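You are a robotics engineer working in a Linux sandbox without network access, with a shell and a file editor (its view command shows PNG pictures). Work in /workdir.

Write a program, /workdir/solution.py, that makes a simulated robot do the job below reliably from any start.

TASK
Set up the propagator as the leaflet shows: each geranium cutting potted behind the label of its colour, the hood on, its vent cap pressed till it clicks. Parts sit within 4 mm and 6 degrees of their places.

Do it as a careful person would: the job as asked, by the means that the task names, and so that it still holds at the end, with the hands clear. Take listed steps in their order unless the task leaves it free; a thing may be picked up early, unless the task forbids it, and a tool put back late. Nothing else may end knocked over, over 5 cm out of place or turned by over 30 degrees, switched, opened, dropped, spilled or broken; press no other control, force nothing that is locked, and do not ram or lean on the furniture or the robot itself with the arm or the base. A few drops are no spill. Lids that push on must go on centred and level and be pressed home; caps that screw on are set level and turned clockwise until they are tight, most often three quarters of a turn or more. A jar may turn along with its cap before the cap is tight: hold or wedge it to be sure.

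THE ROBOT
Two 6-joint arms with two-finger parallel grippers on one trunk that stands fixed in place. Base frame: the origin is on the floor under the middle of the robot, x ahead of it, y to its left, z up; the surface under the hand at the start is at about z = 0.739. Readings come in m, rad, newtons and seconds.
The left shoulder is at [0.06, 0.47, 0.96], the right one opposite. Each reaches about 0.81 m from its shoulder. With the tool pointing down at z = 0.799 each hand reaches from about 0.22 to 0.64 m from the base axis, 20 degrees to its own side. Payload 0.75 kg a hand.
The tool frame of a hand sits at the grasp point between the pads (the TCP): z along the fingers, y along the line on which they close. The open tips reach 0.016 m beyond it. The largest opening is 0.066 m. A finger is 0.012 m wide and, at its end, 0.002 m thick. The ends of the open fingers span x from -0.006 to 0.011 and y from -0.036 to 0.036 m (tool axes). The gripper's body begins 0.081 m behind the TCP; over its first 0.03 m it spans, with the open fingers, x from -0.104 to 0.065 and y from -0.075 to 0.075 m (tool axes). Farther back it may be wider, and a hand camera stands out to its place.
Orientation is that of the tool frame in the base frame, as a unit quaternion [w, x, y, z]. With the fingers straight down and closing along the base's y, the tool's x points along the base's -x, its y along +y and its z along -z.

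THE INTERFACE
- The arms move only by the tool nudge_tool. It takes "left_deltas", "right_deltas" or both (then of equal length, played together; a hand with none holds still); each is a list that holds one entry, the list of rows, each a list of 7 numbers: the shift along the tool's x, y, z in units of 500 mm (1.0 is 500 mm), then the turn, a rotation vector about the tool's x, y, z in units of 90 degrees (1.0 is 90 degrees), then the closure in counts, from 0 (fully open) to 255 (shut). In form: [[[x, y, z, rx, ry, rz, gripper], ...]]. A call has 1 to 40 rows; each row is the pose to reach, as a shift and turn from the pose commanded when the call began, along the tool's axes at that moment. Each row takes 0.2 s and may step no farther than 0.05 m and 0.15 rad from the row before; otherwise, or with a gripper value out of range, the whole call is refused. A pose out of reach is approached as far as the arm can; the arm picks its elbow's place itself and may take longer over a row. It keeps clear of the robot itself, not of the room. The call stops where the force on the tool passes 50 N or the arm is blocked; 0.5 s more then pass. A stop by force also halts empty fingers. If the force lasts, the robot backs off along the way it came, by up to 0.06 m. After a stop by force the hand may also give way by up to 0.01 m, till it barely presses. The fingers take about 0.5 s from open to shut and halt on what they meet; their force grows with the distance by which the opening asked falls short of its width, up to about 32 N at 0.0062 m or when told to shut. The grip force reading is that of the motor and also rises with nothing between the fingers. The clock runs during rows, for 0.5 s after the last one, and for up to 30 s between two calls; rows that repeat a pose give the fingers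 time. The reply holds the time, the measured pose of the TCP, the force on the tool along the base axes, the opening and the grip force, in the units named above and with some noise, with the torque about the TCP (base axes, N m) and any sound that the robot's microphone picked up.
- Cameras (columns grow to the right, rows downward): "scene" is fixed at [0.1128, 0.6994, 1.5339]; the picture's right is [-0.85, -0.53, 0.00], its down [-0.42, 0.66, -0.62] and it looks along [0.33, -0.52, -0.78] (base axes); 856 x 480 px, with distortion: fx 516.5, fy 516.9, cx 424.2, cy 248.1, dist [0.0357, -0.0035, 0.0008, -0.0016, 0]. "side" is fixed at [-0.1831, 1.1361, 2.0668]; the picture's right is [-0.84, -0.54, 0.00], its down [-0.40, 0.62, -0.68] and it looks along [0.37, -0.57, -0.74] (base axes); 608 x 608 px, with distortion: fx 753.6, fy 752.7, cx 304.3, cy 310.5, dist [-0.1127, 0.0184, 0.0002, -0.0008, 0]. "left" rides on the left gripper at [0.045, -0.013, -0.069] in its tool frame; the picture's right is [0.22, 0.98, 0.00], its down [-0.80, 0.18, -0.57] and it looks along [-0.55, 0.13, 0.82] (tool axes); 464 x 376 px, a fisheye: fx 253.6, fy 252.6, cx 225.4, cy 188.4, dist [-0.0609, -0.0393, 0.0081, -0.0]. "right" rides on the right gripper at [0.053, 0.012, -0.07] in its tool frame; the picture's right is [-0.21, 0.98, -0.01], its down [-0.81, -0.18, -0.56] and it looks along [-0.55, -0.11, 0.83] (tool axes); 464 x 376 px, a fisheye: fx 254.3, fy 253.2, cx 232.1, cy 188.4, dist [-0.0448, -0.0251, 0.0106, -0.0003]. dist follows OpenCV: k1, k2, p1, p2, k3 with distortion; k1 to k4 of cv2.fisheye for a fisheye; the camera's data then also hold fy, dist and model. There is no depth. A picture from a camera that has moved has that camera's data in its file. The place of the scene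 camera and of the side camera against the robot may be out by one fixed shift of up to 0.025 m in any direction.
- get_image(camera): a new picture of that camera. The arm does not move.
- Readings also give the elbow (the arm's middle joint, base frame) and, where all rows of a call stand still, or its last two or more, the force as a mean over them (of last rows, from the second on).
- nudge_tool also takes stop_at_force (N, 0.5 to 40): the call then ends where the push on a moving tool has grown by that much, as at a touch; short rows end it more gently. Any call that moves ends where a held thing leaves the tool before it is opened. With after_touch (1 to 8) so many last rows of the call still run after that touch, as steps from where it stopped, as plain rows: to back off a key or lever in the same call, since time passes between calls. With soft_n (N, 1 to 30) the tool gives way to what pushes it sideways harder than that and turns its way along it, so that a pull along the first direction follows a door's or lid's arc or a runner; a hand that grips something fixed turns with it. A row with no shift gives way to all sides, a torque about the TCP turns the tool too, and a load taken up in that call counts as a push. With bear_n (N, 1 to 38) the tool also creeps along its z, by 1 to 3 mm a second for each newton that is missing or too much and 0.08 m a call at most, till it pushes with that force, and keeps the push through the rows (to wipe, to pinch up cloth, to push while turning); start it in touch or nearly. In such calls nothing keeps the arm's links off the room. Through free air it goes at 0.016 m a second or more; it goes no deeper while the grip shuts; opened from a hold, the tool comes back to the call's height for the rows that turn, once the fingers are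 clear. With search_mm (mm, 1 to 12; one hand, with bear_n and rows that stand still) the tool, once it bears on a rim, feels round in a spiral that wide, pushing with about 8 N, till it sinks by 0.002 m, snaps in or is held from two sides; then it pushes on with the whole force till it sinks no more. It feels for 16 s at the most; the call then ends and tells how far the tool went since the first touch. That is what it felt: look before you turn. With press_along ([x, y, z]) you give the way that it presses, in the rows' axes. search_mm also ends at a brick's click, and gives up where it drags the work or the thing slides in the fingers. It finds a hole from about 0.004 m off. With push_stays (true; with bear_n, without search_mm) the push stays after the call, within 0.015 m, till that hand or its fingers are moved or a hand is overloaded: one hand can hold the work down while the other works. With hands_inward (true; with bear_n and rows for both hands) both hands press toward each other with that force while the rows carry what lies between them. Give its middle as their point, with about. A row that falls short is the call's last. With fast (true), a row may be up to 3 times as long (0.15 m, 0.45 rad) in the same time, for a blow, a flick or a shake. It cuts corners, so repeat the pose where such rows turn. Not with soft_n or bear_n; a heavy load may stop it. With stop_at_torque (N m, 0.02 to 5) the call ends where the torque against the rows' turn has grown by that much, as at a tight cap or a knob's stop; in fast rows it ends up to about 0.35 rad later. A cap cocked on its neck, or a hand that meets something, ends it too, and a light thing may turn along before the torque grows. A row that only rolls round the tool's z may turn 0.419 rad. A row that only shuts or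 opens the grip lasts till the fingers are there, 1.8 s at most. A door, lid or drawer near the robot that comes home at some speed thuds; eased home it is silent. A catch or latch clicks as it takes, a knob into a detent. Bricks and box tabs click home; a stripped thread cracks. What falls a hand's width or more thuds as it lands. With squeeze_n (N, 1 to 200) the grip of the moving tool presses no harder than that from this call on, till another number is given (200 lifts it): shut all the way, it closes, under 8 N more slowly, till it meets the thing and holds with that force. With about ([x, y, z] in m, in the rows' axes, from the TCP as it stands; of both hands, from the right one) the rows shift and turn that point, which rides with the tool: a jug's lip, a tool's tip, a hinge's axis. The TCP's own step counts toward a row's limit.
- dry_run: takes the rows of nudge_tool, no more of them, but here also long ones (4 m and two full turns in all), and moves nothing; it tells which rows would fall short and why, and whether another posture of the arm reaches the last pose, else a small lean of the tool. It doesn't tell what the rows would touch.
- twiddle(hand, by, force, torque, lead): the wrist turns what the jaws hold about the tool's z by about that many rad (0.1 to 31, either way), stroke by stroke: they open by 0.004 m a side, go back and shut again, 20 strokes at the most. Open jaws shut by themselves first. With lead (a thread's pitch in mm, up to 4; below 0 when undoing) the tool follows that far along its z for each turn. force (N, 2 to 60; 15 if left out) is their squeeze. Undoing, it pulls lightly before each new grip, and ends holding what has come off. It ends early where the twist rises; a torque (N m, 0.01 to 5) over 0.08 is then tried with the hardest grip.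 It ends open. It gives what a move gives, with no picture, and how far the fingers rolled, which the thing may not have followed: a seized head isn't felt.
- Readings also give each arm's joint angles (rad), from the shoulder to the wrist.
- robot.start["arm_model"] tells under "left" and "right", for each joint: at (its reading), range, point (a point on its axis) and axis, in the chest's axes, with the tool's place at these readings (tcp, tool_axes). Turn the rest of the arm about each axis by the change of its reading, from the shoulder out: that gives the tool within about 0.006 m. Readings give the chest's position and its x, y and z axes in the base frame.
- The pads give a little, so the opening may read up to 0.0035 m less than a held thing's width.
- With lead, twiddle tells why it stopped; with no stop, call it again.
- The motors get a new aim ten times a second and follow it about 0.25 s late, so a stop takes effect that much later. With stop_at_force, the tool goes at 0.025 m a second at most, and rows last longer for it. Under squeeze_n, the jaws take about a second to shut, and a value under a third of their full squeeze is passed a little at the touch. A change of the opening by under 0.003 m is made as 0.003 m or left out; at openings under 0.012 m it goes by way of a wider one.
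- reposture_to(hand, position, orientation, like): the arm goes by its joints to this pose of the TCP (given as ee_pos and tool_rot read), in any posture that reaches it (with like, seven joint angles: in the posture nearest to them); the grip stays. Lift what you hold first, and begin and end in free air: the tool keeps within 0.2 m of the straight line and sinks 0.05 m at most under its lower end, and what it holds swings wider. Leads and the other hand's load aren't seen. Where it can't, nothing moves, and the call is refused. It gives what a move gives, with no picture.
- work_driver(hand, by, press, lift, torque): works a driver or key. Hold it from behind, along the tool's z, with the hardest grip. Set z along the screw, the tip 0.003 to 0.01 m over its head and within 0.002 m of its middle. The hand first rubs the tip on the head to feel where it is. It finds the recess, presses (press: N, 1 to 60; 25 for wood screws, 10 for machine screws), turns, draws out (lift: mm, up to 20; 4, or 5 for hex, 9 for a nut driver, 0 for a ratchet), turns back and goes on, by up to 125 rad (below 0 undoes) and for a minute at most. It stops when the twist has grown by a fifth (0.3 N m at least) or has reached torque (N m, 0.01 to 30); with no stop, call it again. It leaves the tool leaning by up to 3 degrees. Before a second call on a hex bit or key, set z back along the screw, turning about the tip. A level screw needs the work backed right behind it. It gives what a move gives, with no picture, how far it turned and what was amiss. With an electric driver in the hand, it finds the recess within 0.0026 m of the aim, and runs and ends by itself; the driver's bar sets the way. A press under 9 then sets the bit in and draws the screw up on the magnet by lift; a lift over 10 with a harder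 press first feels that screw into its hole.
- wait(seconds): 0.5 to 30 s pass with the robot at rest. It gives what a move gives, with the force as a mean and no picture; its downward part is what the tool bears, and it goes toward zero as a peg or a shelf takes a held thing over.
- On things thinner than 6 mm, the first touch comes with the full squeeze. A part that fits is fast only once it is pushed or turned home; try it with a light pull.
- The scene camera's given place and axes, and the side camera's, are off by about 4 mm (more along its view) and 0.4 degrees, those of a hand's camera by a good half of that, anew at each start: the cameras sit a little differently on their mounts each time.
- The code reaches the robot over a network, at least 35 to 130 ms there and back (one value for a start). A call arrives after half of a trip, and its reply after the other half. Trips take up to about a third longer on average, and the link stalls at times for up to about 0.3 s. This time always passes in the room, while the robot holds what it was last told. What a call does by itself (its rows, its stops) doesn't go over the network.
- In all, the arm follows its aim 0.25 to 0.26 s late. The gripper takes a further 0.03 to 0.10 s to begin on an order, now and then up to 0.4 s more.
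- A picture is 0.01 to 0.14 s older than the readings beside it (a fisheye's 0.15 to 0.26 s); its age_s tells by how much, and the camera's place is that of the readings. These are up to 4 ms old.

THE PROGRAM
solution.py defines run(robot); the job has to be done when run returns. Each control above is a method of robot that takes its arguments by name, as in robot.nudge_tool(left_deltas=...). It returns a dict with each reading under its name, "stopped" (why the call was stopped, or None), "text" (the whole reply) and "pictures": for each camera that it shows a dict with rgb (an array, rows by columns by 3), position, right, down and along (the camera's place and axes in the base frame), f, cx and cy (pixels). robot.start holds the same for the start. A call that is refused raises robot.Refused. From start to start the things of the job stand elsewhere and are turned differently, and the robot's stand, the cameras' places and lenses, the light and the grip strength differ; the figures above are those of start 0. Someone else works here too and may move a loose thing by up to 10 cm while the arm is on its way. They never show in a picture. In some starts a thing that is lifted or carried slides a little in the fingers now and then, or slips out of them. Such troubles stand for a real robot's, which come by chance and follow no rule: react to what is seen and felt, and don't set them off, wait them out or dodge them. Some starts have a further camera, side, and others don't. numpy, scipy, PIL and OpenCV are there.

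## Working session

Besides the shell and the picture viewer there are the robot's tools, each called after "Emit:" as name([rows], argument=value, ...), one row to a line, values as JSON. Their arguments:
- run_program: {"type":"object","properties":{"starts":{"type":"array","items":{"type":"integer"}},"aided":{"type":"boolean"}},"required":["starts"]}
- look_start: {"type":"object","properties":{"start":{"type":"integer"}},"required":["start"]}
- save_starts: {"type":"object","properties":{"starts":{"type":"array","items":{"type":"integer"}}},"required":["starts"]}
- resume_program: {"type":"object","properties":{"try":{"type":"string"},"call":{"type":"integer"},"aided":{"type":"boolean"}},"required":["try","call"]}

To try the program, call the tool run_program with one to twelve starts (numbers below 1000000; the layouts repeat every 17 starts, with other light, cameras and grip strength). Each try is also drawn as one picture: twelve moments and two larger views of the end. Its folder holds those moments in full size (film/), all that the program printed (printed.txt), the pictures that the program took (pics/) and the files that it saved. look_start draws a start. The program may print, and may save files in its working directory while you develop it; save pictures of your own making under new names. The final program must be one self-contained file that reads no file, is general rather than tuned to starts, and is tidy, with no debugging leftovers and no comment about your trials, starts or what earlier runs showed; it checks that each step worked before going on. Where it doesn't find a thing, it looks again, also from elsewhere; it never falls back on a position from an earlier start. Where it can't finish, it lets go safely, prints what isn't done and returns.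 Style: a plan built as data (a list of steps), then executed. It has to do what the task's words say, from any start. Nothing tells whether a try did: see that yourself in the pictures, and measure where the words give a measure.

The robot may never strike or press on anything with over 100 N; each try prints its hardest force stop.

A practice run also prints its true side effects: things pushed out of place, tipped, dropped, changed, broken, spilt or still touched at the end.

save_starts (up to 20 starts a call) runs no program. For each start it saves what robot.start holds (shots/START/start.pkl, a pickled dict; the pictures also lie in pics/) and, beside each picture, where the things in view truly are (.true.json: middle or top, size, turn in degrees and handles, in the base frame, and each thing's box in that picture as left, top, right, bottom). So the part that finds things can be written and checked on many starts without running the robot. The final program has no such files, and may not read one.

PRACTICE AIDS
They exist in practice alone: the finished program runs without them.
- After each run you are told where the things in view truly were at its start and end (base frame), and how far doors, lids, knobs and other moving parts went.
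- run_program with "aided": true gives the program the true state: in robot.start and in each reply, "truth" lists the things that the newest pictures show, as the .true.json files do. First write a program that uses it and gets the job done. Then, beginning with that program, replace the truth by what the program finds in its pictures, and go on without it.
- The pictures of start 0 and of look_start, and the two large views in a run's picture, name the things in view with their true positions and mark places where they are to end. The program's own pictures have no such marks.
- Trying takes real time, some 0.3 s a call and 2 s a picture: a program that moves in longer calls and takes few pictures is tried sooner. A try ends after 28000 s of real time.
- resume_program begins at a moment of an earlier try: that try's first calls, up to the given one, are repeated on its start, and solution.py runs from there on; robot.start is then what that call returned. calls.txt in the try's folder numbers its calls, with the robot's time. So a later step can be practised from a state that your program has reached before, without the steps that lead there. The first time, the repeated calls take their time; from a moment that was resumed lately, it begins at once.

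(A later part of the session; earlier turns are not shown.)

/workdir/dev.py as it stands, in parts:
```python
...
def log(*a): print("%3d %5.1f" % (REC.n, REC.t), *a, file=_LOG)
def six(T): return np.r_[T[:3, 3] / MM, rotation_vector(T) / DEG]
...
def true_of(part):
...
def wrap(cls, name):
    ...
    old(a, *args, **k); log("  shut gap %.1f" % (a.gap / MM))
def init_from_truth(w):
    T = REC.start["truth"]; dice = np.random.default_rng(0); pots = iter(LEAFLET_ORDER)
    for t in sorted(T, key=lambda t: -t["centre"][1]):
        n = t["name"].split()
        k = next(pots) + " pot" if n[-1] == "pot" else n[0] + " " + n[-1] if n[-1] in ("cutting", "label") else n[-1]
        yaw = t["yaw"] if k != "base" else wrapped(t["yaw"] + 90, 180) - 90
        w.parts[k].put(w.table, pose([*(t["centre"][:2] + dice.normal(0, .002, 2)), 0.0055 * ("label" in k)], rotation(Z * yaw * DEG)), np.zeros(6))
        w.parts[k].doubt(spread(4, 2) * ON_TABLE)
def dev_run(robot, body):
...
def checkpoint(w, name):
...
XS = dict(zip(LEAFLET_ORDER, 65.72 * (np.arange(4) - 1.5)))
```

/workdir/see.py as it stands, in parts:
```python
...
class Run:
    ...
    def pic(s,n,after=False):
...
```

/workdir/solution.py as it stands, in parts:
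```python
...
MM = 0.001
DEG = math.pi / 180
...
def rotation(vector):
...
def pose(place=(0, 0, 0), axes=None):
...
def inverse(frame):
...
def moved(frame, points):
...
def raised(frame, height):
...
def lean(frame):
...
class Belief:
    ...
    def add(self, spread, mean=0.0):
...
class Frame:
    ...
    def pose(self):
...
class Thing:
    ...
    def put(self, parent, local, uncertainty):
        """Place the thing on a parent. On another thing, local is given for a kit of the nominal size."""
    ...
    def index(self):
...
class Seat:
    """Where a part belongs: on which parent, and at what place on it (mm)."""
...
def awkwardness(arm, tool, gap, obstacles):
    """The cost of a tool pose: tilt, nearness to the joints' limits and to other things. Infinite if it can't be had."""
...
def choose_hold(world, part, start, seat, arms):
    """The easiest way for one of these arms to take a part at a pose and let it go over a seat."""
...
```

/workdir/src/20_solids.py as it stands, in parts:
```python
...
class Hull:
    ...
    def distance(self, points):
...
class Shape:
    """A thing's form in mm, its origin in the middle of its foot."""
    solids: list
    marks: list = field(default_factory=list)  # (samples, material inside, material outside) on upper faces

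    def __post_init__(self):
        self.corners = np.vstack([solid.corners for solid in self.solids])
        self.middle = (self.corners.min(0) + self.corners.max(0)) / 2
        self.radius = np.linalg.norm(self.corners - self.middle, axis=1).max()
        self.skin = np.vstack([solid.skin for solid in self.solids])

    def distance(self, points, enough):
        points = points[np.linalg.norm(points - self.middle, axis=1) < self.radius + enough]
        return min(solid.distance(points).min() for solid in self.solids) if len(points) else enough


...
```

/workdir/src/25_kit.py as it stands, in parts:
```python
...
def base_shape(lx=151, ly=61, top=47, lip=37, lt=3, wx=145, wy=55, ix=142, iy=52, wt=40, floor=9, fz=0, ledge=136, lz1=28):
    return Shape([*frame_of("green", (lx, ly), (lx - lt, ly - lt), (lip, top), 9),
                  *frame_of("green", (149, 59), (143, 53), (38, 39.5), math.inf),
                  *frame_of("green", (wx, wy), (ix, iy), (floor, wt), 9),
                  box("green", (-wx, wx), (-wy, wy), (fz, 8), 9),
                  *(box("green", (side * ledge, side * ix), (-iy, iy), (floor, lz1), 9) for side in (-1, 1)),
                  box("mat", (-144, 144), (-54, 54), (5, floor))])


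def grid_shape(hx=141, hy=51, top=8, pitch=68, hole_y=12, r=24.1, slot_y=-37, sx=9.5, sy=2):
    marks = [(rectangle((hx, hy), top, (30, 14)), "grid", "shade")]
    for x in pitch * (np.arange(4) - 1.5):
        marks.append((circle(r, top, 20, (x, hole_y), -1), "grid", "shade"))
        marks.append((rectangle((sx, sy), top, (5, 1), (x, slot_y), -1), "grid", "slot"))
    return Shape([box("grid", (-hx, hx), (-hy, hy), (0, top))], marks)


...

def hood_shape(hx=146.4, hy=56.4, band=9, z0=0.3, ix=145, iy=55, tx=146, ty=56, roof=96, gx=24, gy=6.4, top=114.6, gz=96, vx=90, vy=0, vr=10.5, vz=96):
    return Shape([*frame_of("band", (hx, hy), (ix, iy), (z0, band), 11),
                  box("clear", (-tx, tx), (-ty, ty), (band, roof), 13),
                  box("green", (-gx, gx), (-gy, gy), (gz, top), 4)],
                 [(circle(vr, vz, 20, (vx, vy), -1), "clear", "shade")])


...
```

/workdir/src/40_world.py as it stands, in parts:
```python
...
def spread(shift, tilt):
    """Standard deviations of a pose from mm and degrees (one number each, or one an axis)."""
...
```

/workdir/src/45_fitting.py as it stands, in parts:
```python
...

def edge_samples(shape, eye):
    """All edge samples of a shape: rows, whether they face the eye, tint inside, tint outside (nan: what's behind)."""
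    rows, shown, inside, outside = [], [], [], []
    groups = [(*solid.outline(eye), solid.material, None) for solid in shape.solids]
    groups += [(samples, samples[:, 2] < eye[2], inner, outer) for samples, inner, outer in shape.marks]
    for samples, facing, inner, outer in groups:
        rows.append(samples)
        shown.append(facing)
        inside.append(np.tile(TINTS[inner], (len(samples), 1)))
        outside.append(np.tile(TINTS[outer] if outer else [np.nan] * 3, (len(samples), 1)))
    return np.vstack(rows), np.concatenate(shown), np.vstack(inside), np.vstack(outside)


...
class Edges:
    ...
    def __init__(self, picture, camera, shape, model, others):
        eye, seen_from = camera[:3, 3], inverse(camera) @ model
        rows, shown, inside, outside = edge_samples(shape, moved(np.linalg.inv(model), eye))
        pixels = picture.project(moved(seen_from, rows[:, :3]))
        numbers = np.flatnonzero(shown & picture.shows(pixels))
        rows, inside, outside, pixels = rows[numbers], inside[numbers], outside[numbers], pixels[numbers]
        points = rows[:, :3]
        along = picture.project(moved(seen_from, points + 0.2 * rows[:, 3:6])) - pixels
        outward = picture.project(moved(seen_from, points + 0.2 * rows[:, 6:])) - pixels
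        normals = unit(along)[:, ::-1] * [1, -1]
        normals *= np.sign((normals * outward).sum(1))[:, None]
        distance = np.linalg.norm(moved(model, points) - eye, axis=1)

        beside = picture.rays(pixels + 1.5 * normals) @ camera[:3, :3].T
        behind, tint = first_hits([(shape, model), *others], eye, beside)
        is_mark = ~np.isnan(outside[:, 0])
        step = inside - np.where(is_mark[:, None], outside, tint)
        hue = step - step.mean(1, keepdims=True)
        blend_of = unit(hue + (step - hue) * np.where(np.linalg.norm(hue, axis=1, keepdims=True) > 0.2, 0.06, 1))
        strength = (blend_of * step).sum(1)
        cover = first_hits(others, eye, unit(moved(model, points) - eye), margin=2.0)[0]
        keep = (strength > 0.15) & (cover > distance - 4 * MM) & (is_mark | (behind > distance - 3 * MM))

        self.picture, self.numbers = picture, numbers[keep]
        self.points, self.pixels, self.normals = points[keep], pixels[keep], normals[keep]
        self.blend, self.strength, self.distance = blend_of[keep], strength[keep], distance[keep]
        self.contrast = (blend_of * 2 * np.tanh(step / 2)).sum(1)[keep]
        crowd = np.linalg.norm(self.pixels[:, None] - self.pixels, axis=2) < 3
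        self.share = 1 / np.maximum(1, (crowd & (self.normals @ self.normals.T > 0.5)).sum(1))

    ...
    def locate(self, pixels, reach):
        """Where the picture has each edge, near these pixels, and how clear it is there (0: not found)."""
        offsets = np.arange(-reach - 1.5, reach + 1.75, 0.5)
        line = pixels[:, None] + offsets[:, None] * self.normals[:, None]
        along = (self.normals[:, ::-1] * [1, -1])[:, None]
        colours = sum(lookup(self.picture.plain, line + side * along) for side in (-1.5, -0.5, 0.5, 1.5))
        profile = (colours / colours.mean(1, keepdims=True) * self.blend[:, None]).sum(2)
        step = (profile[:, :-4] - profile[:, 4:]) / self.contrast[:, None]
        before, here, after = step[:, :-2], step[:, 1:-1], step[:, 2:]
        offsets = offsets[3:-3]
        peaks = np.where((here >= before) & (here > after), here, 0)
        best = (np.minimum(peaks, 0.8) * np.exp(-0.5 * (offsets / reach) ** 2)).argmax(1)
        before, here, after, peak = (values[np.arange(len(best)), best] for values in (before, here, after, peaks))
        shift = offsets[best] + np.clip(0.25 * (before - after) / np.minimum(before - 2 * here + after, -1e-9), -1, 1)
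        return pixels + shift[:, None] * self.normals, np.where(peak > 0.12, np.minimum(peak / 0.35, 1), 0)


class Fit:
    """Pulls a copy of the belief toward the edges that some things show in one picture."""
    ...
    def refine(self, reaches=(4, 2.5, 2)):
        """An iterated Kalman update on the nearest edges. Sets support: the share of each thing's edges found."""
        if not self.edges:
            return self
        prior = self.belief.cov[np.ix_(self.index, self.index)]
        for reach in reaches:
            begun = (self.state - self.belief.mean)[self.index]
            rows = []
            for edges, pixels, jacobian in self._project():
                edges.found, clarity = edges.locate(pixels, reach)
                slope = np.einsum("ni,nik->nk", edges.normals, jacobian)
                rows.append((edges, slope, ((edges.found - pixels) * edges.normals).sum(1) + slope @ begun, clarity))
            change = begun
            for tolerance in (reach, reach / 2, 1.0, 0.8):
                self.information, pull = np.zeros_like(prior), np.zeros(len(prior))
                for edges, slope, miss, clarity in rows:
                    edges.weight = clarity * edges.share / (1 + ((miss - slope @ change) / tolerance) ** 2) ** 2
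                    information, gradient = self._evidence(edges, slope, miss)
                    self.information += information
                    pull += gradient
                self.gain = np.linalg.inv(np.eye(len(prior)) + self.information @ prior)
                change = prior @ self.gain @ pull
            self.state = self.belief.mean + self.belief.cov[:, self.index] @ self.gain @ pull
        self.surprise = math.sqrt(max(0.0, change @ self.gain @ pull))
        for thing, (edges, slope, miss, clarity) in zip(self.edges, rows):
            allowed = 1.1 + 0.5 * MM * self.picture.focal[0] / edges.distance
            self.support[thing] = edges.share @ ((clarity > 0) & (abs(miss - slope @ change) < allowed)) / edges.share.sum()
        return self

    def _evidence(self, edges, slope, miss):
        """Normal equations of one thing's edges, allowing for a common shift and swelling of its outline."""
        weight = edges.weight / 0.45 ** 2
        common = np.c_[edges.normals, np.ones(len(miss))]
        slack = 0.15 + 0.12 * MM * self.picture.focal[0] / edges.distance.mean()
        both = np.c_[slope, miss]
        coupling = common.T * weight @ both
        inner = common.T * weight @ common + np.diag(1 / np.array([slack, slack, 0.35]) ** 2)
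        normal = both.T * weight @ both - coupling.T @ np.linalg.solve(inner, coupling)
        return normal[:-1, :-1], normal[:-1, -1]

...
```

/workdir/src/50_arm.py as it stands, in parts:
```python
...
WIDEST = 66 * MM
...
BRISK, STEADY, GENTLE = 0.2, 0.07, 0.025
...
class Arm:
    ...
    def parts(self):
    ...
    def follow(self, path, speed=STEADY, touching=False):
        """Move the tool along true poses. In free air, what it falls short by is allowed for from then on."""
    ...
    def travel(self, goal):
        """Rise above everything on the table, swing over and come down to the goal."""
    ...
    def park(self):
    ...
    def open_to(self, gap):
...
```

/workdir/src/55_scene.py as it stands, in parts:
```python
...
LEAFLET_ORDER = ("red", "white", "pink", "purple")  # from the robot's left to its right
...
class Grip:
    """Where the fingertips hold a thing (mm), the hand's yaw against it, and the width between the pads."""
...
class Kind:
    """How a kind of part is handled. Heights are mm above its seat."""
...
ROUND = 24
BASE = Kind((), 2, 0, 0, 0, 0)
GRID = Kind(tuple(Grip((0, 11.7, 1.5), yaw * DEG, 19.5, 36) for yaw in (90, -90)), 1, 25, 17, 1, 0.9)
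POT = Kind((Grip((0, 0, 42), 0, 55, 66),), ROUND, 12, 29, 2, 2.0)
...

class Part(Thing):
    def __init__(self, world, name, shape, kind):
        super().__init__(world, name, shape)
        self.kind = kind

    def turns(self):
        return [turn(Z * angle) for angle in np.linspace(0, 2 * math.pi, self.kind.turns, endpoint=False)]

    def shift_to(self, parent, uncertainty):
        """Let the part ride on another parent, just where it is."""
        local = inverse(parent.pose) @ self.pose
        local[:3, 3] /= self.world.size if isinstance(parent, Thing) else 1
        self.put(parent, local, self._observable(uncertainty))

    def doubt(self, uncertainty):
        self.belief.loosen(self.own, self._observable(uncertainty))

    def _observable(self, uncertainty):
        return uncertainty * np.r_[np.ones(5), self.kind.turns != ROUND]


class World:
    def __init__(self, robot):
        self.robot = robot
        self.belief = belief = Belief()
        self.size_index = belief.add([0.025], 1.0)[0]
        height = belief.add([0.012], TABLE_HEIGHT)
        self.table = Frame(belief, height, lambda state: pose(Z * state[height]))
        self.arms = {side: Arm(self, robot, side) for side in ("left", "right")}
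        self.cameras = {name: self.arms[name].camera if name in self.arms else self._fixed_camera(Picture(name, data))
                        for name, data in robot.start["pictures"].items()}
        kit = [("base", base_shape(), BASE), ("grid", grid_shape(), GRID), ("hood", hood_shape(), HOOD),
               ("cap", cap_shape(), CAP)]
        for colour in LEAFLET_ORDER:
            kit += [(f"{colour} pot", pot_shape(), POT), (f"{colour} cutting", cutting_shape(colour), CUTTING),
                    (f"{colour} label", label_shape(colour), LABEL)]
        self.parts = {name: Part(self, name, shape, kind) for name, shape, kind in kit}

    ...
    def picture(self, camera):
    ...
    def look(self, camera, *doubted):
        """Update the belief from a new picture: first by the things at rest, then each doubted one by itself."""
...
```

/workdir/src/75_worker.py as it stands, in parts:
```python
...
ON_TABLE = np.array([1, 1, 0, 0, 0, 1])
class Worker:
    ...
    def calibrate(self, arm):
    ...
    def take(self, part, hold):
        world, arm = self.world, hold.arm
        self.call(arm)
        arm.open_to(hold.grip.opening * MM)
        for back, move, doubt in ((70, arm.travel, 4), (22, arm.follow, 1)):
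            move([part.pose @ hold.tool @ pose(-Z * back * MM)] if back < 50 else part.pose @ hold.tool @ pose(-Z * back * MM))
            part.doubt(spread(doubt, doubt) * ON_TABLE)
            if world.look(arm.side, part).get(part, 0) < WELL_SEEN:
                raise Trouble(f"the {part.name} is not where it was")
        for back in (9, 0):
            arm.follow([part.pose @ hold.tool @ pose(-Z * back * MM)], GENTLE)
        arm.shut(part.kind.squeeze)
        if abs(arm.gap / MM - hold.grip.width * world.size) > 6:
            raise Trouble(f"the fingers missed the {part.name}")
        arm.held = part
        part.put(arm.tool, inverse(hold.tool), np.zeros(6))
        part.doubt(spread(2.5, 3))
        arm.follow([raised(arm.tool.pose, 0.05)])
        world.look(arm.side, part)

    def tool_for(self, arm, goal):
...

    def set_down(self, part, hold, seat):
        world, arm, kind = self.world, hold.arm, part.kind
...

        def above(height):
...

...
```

View /workdir/v/a.png

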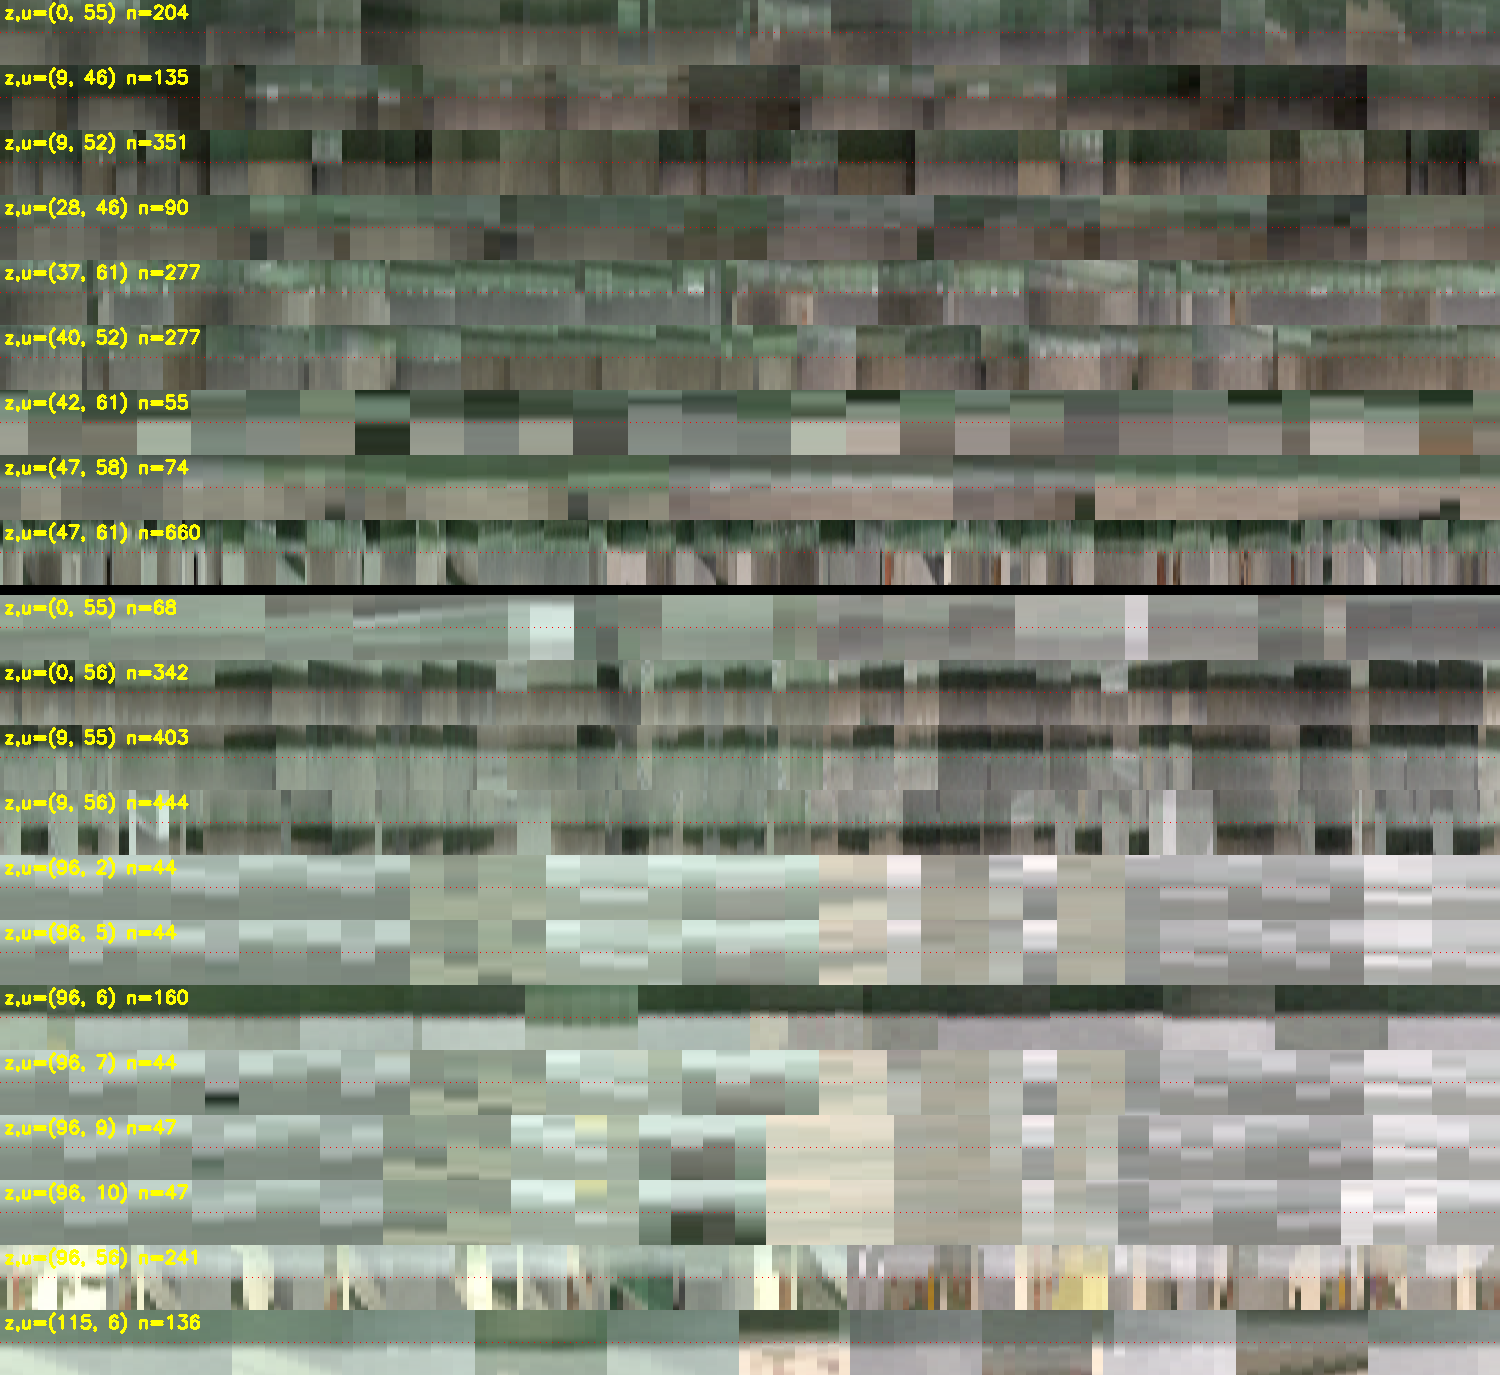

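```bash
cd /workdir && sed -i 's/> 0.2, 0.06, 1))/> 0.2, LUM, 1))/; s/for side in (-1.5, -0.5, 0.5, 1.5))/for side in SIDES)/; s/^def edge_samples/LUM, SIDES = 0.06, (-1.5, -0.5, 0.5, 1.5)\n\n\ndef edge_samples/' src/45_fitting.py && sed -i 's/band=9, z0=0.3/band=7.8, z0=0/; s/hx=146.4, hy=56.4/hx=146.3, hy=56.3/; s/ix=145, iy=55, tx/ix=145.6, iy=55.6, tx/; s/gy=6.4, top=114.6, gz=96,/gy=6.8, top=114.7, gz=96.6,/' src/25_kit.py && cat > t6.py <<'E'
from see import *
import off
SP,S=pickle.load(open('sp2.pkl','rb')); D=[]
for run,(m,J) in zip(('009_start11','009_start6','008'),S): D.append((Run(run),m,J))
for lum,sides in((0.06,(-1.5,-.5,.5,1.5)),(0.02,(-3,-1,1,3)),(0.0,(-3,-1,1,3))):
  off.LUM,off.SIDES=lum,sides; print(lum)
  for r,m,J in D:
    w=r.w; ji=np.r_[w.arms['left'].jitter,w.arms['right'].jitter]; E={}
    for k in J:
        p=r.pic(k)
        for name in('base','hood','red pot','red label'):
            w.belief.mean=m.copy(); w.belief.mean[ji]=J[k]; w.belief.cov[:]=0; t=w.parts[name]; t.doubt(spread(1.5,.6)*ON_TABLE); f=Fit(w,p,[t]).refine()
            if f.edges and len(f.edges[t].points)>(50 if name in('base','hood') else 20): E.setdefault(name,[]).append(np.r_[((f.state-m)[t.own]/spread(1,1))[[0,1,5]],f.support[t]])
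    print('  ',*['%s m%s sd%s %.2f|'%(n[-4:],np.mean(e,0)[:2].round(1),np.std(e,0)[:2+(n=='base')].round(2),np.mean(e,0)[3]) for n,e in sorted(E.items())])
E
python t6.py
```

```text
0.06
   base m[-0.  -0.2] sd[0.83 0.72 0.12] 0.71| hood m[0.2 0. ] sd[0.36 0.25] 0.72| abel m[-0.3  0.1] sd[0.5  0.47] 0.83|  pot m[-0.2  0.2] sd[0.3  0.19] 1.00|
   base m[-0.1  0.1] sd[0.92 0.7  0.28] 0.67| hood m[ 0.1 -0.1] sd[0.61 0.41] 0.71| abel m[-0.1  0.1] sd[0.37 0.23] 0.92|  pot m[-0.3  0.3] sd[0.2  0.46] 0.99|
   base m[-0.3  0.1] sd[0.84 0.56 0.24] 0.85| hood m[0.1 0.1] sd[0.53 0.6 ] 0.82| abel m[0.  0.1] sd[0. 0.] 0.70|  pot m[0.1 0.1] sd[0.06 0.17] 0.99|
0.02
   base m[0.2 0.1] sd[0.47 0.34 0.1 ] 0.83| hood m[0.1 0. ] sd[0.37 0.26] 0.72| abel m[-0.1 -0. ] sd[0.16 0.16] 0.81|  pot m[-0.3  0.3] sd[0.39 0.29] 1.00|
   base m[-0.1  0.1] sd[0.36 0.55 0.18] 0.80| hood m[ 0.1 -0.1] sd[0.63 0.4 ] 0.71| abel m[-0.1  0.1] sd[0.3  0.21] 0.93|  pot m[-0.5  0.4] sd[0.29 0.45] 0.99|
   base m[-0.3  0.2] sd[0.63 0.51 0.15] 0.91| hood m[0.2 0.1] sd[0.68 0.56] 0.82| abel m[0. 0.] sd[0. 0.] 0.47|  pot m[0.3 0.2] sd[0.05 0.19] 0.99|
0.0
   base m[0.3 0.3] sd[0.55 0.43 0.1 ] 0.90| hood m[0.1 0. ] sd[0.37 0.26] 0.72| abel m[-0.1 -0. ] sd[0.15 0.14] 0.81|  pot m[-0.3  0.4] sd[0.39 0.3 ] 1.00|
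   base m[-0.2  0.1] sd[0.49 0.47 0.13] 0.92| hood m[ 0.1 -0.2] sd[0.64 0.49] 0.69| abel m[-0.1  0.1] sd[0.3  0.19] 0.92|  pot m[-0.5  0.4] sd[0.31 0.44] 0.99|
   base m[-0.2  0.4] sd[0.43 0.53 0.18] 0.93| hood m[0.2 0.1] sd[0.73 0.58] 0.82| abel m[0. 0.] sd[0. 0.] 0.39|  pot m[0.4 0.2] sd[0.05 0.2 ] 0.99|
```

```bash
cd /workdir
cat > ed.py <<'E'
def sub(f,*pairs):
    f='/workdir/'+f; s=open(f).read()
    for a,b in zip(pairs[::2],pairs[1::2]):
        assert s.count(a)==1,(f,s.count(a),a[:70]); s=s.replace(a,b)
    open(f,'w').write(s)
def between(f,a,b,new):
    f='/workdir/'+f; s=open(f).read(); i=s.index(a); j=s.index(b,i+1) if b else len(s); open(f,'w').write(s[:i]+new+s[j:])
E
python - <<'E'
from ed import *
sub('src/45_fitting.py','LUM, SIDES = 0.06, (-1.5, -0.5, 0.5, 1.5)\n\n\n','','0.2, LUM, 1','0.2, 0.012, 1','in SIDES','in (-2.1, -0.7, 0.7, 2.1)',
'''        weight = edges.weight / 0.45 ** 2
''','''        weight = edges.weight / (0.45 ** 2 + (2.5 * edges.roughness) ** 2)
''','slack = 0.15 + 0.12 * MM * self.picture.focal[0] / edges.distance.mean()','slack = 0.2 + 0.7 * edges.roughness.mean()',
'allowed = 1.1 + 0.5 * MM * self.picture.focal[0] / edges.distance','allowed = 1.1 + 1.5 * edges.roughness',
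'''        crowd = np''','''        self.roughness = shape.roughness * MM * picture.focal[0] / self.distance
        crowd = np''',
'''                    edges.weight = clarity * edges.share / (1 + ((miss - slope @ change) / tolerance) ** 2) ** 2
''','''                    misfit = (miss - slope @ change) / np.hypot(tolerance, edges.roughness)
                    edges.weight = clarity * edges.share / (1 + misfit ** 2) ** 2
''')
sub('src/20_solids.py','    solids: list\n','    roughness: float  # how far its edges may seem to lie from the model\'s\n    solids: list\n')
s=open('src/25_kit.py').read(); parts=s.split('return Shape(['); s=parts[0]+''.join(f'return Shape({r}, ['+p for r,p in zip((.45,.08,.3,.35,.12,.4,.5,.1),parts[1:])); open('src/25_kit.py','w').write(s)
s=open('src/50_arm.py').read().replace('Shape([box','Shape(0, [box'); open('src/50_arm.py','w').write(s)
between('src/55_scene.py','GRID = Kind','\n\nclass Part','''GRID = Kind(tuple(Grip((0, 12, 1.5), yaw * DEG, 20, 36) for yaw in (90, -90)), 1, 25, 19, 1, 0.7)
POT = Kind((Grip((0, 0, 43), 0, 56, 66),), ROUND, 12, 29, 3, 2.0)
CUTTING = Kind((Grip((0, 0, 33.5), 0, 39, 62),), ROUND, 4, 48, 16, 2.0)
LABEL = Kind((Grip((0, 0, 50), 0, 3, 22),), 2, 20, 29, 10, 0.35)
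HOOD = Kind(tuple(Grip((0, 0, 103), yaw * DEG, 48, 64) for yaw in (90, -90)), 1, 32, 7, 0, 1.2)
CAP = Kind((Grip((0, 0, 10), 0, 31, 48),), ROUND, 20, 8, 4, 0.6)
''')
sub('src/55_scene.py','belief.add([0.025], 1.0)','belief.add([0.03], 0.98)')
between('src/75_worker.py','    def set_down',None,'''    def misfit(self, part, goal):
        """How far, in mm, the foot of a part is beside its goal: at its worst corner, along and across."""
        foot = part.shape.corners[part.shape.corners[:, 2] < 1] * MM * self.world.size
        if part.kind.turns == ROUND:
            foot = np.zeros((1, 3))
        return np.abs(moved(inverse(goal) @ part.pose, foot) - foot)[:, :2].max() / MM

    def set_down(self, part, hold, seat):
        world, arm, kind = self.world, hold.arm, part.kind
        obstacles = world.obstacles(part, seat.parent)
        facing = min(part.turns(), key=lambda each: awkwardness(
            arm, self.tool_for(arm, raised(seat.pose(world), kind.release * MM) @ each), arm.gap + 7 * MM, obstacles))

        def above(height):
            return self.tool_for(arm, raised(seat.pose(world), height * MM * world.size) @ facing)

        watched = [part] * (kind is not CUTTING)
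        arm.travel(above(kind.entry + 30))
        part.doubt(spread(1, 1))
        world.look(arm.side, *watched)
        for height in (12, 6, 4, 3, 2.5, 2, 2, 2):
            arm.follow([above(kind.entry + height)], GENTLE)
            part.doubt(spread(0.1, 0.1))
            world.look(arm.side, *watched)
            if self.misfit(part, seat.pose(world) @ facing) < kind.play and height < 7:
                break
        arm.follow([above(kind.entry - 4)], GENTLE, touching=True)
        part.doubt(spread(1, 1))
        world.look(arm.side, *watched)
        self.misfit(part, seat.pose(world) @ facing)
        arm.follow([above(kind.release)], GENTLE, touching=True)
        arm.open_to(arm.gap + 9 * MM)
        arm.held = None
        part.put(seat.parent, pose(np.array(seat.place) * MM) @ facing, np.zeros(6))
        part.doubt(spread(3, 3))
        world.parts["base"].doubt(spread(1.5, 0.5) * ON_TABLE)
        arm.follow([raised(arm.tool.pose, 0.07)])
        arm.open_to(WIDEST)
        world.look(arm.side, part)


''')
sub('src/75_worker.py','''        part.doubt(spread(2.5, 3))
        arm.follow([raised(arm.tool.pose, 0.05)])
        world.look(arm.side, part)''','''        part.doubt(spread(2.5, 3))
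        arm.follow([raised(arm.tool.pose, 0.05)])
        world.look(arm.side, *[part] * (part.kind is not CUTTING))''')
sub('dev.py','65.72 *','68 *','def init_from_truth','''@wrap(Worker, "misfit")
def _(old, k, part, goal):
    m = old(k, part, goal); log("  misfit %.2f" % m, six(inverse(goal) @ part.pose)); return m
def refind(w, part):
    w.picture("scene"); t = true_of(part); log("REFIND", t)
    part.put(w.table, pose([*t["centre"][:2], 0.0055 * ("label" in part.name)], rotation(Z * t["yaw"] * DEG)), np.zeros(6))
def init_from_truth''')
E
cat > ex5.py <<'E'
def steps(P):
    R=LEAFLET_ORDER[::-1]
    return [('grid',Seat(P['base'],(0,0,28)))]+[(c+' pot',Seat(P['grid'],(XS[c],12,-21))) for c in R]+[(c+' cutting',Seat(P[c+' pot'],(0,0,4.5))) for c in XS]+[(c+' label',Seat(P['grid'],(XS[c],-37,-21))) for c in R]+[('hood',Seat(P['base'],(0,0,40))),('cap',Seat(P['hood'],(90,0,88)))]
def go(w,k,todo):
    P=w.parts
    for n,s in todo:
        checkpoint(w,n)
        for _ in range(2):
            h=choose_hold(w,P[n],P[n].pose,s,w.arms.values()); log(n,round(h.cost,1),h.arm and (h.arm.side,round(180-lean(h.tool)/DEG)))
            if not h.arm: break
            try: k.take(P[n],h); k.set_down(P[n],h,s); log('SEAT',n,six(inverse(s.pose(w))@P[n].pose)[:3],round(lean(P[n].pose)/DEG)); break
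            except Trouble as e: log('TROUBLE',e); h.arm.open_to(WIDEST); h.arm.held=None; h.arm.park(); refind(w,P[n])
def body(robot):
    w=World(robot); k=Worker(w); init_from_truth(w); P=w.parts
    for a in w.arms.values(): a.park()
    w.look('scene')
    for s in('right','left'): k.calibrate(w.arms[s])
    go(w,k,steps(P)); checkpoint(w,'press')
def run(robot): dev_run(robot,body)
E
cat src/*.py dev.py ex5.py > solution.py
```

```text
(no output)
```

Emit:
run_program(starts=[0,11], aided=true)

```text
start 0: the program ran to its end; ended at 576 s after 428 calls; force stops 0; side effects: none; picture: runs/010_start0/film.png
truly, at the start (base frame, m): propagator base middle [0.521, 0.179, 0.761], turned -89.0 degrees; pot grid middle [0.385, 0.17, 0.743], turned -91.0 degrees; clay pot middle [0.334, 0.381, 0.764], turned -134.0 degrees; red geranium cutting middle [0.476, -0.03, 0.787], turned -19.0 degrees; red plant label middle [0.62, 0.561, 0.774], turned 104.0 degrees; clay pot middle [0.301, 0.502, 0.764], turned 80.0 degrees; white geranium cutting middle [0.393, -0.042, 0.787], turned -107.0 degrees; white plant label middle [0.614, 0.422, 0.774], turned 94.0 degrees; clay pot middle [0.456, 0.371, 0.764], turned -86.0 degrees; pink geranium cutting middle [0.405, -0.129, 0.787], turned -169.0 degrees; pink plant label middle [0.594, 0.471, 0.774], turned 94.0 degrees; clay pot middle [0.46, 0.485, 0.764], turned 160.0 degrees; purple geranium cutting middle [0.467, -0.141, 0.787], turned -83.0 degrees; purple plant label middle [0.592, 0.518, 0.774], turned 99.0 degrees; clear hood middle [0.677, 0.097, 0.794], turned -92.0 degrees; vent cap middle [0.609, -0.155, 0.748], turned -110.0 degrees
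truly, at the end (base frame, m): propagator base middle [0.528, 0.174, 0.761], turned -90.0 degrees; pot grid middle [0.532, 0.173, 0.775], turned -90.0 degrees; clay pot middle [0.543, 0.141, 0.775], turned -179.0 degrees; red geranium cutting middle [0.476, -0.03, 0.787], turned -19.0 degrees; red plant label middle [0.495, 0.269, 0.776], turned 90.0 degrees; clay pot middle [0.542, 0.27, 0.775], turned 1.0 degrees; white geranium cutting middle [0.591, 0.216, 0.785], turned -155.0 degrees; white plant label middle [0.413, 0.18, 0.741], turned 104.0 degrees; clay pot middle [0.543, 0.077, 0.771], turned -45.0 degrees; pink geranium cutting middle [0.405, -0.129, 0.787], turned -169.0 degrees; pink plant label middle [0.356, 0.107, 0.742], turned 126.0 degrees; clay pot middle [0.537, 0.206, 0.791], turned 101.0 degrees; purple geranium cutting middle [0.542, 0.076, 0.798], turned 167.0 degrees; purple plant label middle [0.396, 0.098, 0.741], turned -92.0 degrees; clear hood middle [0.68, 0.097, 0.794], turned -94.0 degrees; vent cap middle [0.609, -0.155, 0.748], turned -110.0 degrees

start 11: the program ran to its end; ended at 640 s after 494 calls; force stops 0; side effects: none; picture: runs/010_start11/film.png
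truly, at the start (base frame, m): propagator base middle [0.47, 0.264, 0.767], turned -93.0 degrees; pot grid middle [0.338, 0.278, 0.748], turned -93.0 degrees; clay pot middle [0.327, 0.462, 0.769], turned -95.0 degrees; red geranium cutting middle [0.345, 0.097, 0.792], turned -58.0 degrees; red plant label middle [0.536, 0.499, 0.778], turned 62.0 degrees; clay pot middle [0.379, 0.615, 0.769], turned -52.0 degrees; white geranium cutting middle [0.464, -0.004, 0.792], turned -7.0 degrees; white plant label middle [0.569, 0.632, 0.778], turned -110.0 degrees; clay pot middle [0.446, 0.476, 0.769], turned -101.0 degrees; pink geranium cutting middle [0.345, -0.073, 0.792], turned -54.0 degrees; pink plant label middle [0.536, 0.542, 0.778], turned -110.0 degrees; clay pot middle [0.437, 0.549, 0.769], turned -92.0 degrees; purple geranium cutting middle [0.494, 0.083, 0.792], turned -53.0 degrees; purple plant label middle [0.535, 0.585, 0.778], turned 74.0 degrees; clear hood middle [0.623, 0.299, 0.798], turned -89.0 degrees; vent cap middle [0.64, 0.121, 0.753], turned -86.0 degrees
truly, at the end (base frame, m): propagator base middle [0.531, 0.233, 0.767], turned -99.0 degrees; pot grid middle [0.53, 0.232, 0.774], turned -99.0 degrees; clay pot middle [0.524, 0.139, 0.788], turned -169.0 degrees; red geranium cutting middle [0.538, 0.33, 0.806], turned -97.0 degrees; red plant label middle [0.401, 0.324, 0.746], turned -90.0 degrees; clay pot middle [0.555, 0.326, 0.782], turned -143.0 degrees; white geranium cutting middle [0.464, -0.004, 0.792], turned -7.0 degrees; white plant label middle [0.452, 0.296, 0.746], turned -10.0 degrees; clay pot middle [0.531, 0.203, 0.798], turned -65.0 degrees; pink geranium cutting middle [0.488, 0.197, 0.8], turned -83.0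 degrees; pink plant label middle [0.557, 0.531, 0.778], turned -112.0 degrees; clay pot middle [0.546, 0.261, 0.776], turned -30.0 degrees; purple geranium cutting middle [0.332, 0.165, 0.766], turned -71.0 degrees; purple plant label middle [0.406, 0.164, 0.746], turned -134.0 degrees; clear hood middle [0.46, 0.267, 0.826], turned -106.0 degrees; vent cap middle [0.558, 0.176, 0.793], turned 63.0 degrees
```

```bash
cd /workdir; cat > lg.sh <<'E'
#!/bin/bash
# lg.sh RUN "from" "to" [grep]
sed 's/  */ /g' /workdir/runs/$1*/log.txt | awk -v a="CHECKPOINT $2" -v b="CHECKPOINT $3" 'index($0,a){s=1} s&&index($0,b)&&!index($0,a){exit} s' | grep -E "${4:-.}" | cut -c1-${5:-170}
E
chmod +x lg.sh; ./lg.sh 010_start0 grid "purple pot" | tail -n +9; echo;  ./lg.sh 010_start11 grid "purple pot" 'look|misfit|SEAT|TROU'; ./lg.sh 010_start11 "purple pot" xx 'SEAT|TROU|TEXT'
```

```text
 35 57.5 shut gap 17.6
 36 59.3 move l [394.5 168.3 51.1] miss [-3.5 0.9 -6. 0.3 0.8 -0.2] F [-0.4 0.1 -6.6]
 37 59.3 look#14 left n3 weak {} | grid 0.98 err[-2.1 0.5 1. ] yaw0 tilt 0/0 0.1s
 38 62.2 move l [530.5 178.8 73.9] miss [ 0.5 2.3 -0.1 0.1 -0.1 0.2] F [-6.9 3.6 -0.2]
 39 62.2 look#15 left n2 weak {'hood': 0.59} | grid 1.00 err[-2. 0.4 3.6] yaw-0 tilt 0/0 0.1s
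 40 64.1 move l [530.5 178.8 56.8] miss [ 0.4 -1.9 0.6 -0. -0.3 -0. ] F [-1.5 -0.1 1.6]
 41 64.1 look#16 left n3 weak {} | grid 0.97 err[-1.2 0.2 2.9] yaw-0 tilt 0/0 0.1s
 41 64.1 misfit 1.73 [ 1.7 0.3 30. 0.3 -0. -0. ]
 42 65.7 move l [530.6 178.8 51.1] miss [-0.5 -0.1 -1.3 0.2 0.1 -0.1] F [-2.9 2.4 0.6]
 43 65.7 look#17 left n3 weak {} | grid 0.96 err[-1.9 -0.1 2.8] yaw-0 tilt 0/0 0.1s
 43 65.7 misfit 0.58 [-0. -0.3 22.8 -0.1 0.2 -0.1]
 44 67.2 move l [530.6 178.8 41.6] miss [0.7 0.5 0.5 0.2 0.1 0. ] F [ 1.4 -1.1 2. ]
 45 67.2 look#18 left n3 weak {} | grid 0.98 err[-1.7 0.4 2.3] yaw-0 tilt 0/0 0.1s
 45 67.2 misfit 0.88 [-0.5 0.9 15.2 -0.1 0.1 0. ]
 46 69.0 move l [530.5 178.7 28.2] miss [ 1.5 0.1 6.7 -0.1 -0.3 0. ] F [-0.7 0.9 7.5]
 48 71.9 move l [531.1 179.2 100.7] miss [ 0.3 1. 0.6 -0.1 0. 0. ] F [-0.9 0.6 -4. ]
 50 72.9 look#19 left n4 weak {} | grid 0.98 err[-0.9 -0.6 2.7] yaw-0 tilt 7/7 0.1s
 50 72.9 SEAT grid [0.6 3.5 7. ] 7

 31 52.6 look#12 left n6 weak {} | grid 1.00 err[-1.9 0.1 1.3] yaw-0 tilt 0/0 0.2s
 33 54.6 look#13 left n3 weak {} | grid 1.00 err[-2.3 -0. 1.8] yaw-0 tilt 0/0 0.1s
 38 61.0 look#14 left n3 weak {} | grid 0.96 err[-1.9 0. 1.9] yaw-0 tilt 0/1 0.1s
 40 63.8 look#15 left n2 weak {} | grid 0.99 err[-1. 0. 2.9] yaw-0 tilt 0/0 0.1s
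 42 65.8 look#16 left n3 weak {} | grid 0.99 err[-1.6 -0.5 3.1] yaw-0 tilt 0/0 0.1s
 42 65.8 misfit 1.57 [-0. 0.9 28.4 -0.1 0.1 -0.3]
 44 67.4 look#17 left n3 weak {} | grid 0.99 err[-2.2 -0.8 2.2] yaw-0 tilt 0/0 0.1s
 44 67.4 misfit 0.35 [ 0.3 0.3 23.4 -0.1 -0. -0. ]
 46 69.0 look#18 left n3 weak {} | grid 0.99 err[-1.7 -0.8 1.8] yaw-0 tilt 0/0 0.1s
 46 69.0 misfit 0.86 [ 0.4 0.8 14.1 -0. -0. 0. ]
 51 75.6 look#19 left n7 weak {'pink label': 0.57} | grid 0.98 err[-1.3 0.2 2.1] yaw0 tilt 7/7 0.1s
 51 75.6 SEAT grid [0.8 4.8 6.7] 7
 55 80.9 TROUBLE the purple pot is not where it was
 88 118.0 TEXT nudge_tool left hand out of reach, approached as far as the arm can: row 1 (row 1: the arm can't take that pose from this posture; short by 0.0 m and 0.052
 91 121.2 SEAT purple pot [ 2. -1.5 0.8] 8
125 161.3 SEAT pink pot [0. 0. 0.] 7
159 200.2 SEAT white pot [ 2.6 5.1 -2.4] 4
193 240.7 SEAT red pot [ 1.5 3. -5.7] 1
196 244.8 TROUBLE the red cutting is not where it was
234 291.8 SEAT red cutting [0. 0. 0.] 2
238 299.1 TROUBLE the white cutting is not where it was
246 318.9 TROUBLE the white cutting is not where it was
282 367.2 TEXT nudge_tool stopped in row 4 (left hand): the held thing left the tool; the commanded pose is now the measured one
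282 367.2 TROUBLE the left arm was stopped: stopped in row 4 (left hand): the held thing left the tool; the commanded pose is now the measured one
302 402.2 TEXT nudge_tool stopped in row 7 (left hand): the held thing left the tool; the commanded pose is now the measured one
302 402.2 TROUBLE the left arm was stopped: stopped in row 7 (left hand): the held thing left the tool; the commanded pose is now the measured one
311 418.4 TROUBLE the purple cutting is not where it was
347 464.4 TEXT nudge_tool left hand out of reach, approached as far as the arm can: row 1 (row 1: the arm can't take that pose from this posture; short by 0.0 m and 0.052
350 467.8 SEAT purple label [0. 0. 0.] 7
384 511.1 TEXT nudge_tool left hand out of reach, approached as far as the arm can: row 1 (row 1: the arm can't take that pose from this posture; short by 0.0 m and 0.052
387 514.5 SEAT white label [-1.2 3.4 0.2] 4
424 561.4 SEAT red label [0. 0. 0.] 7
456 597.1 TEXT nudge_tool left hand out of reach, approached as far as the arm can: row 1 (row 1: the arm can't take that pose from this posture; short by 0.0 m and 0.07 
459 600.3 SEAT hood [0. 0. 0.] 0
494 640.3 SEAT cap [0. 0. 0.] 0
```

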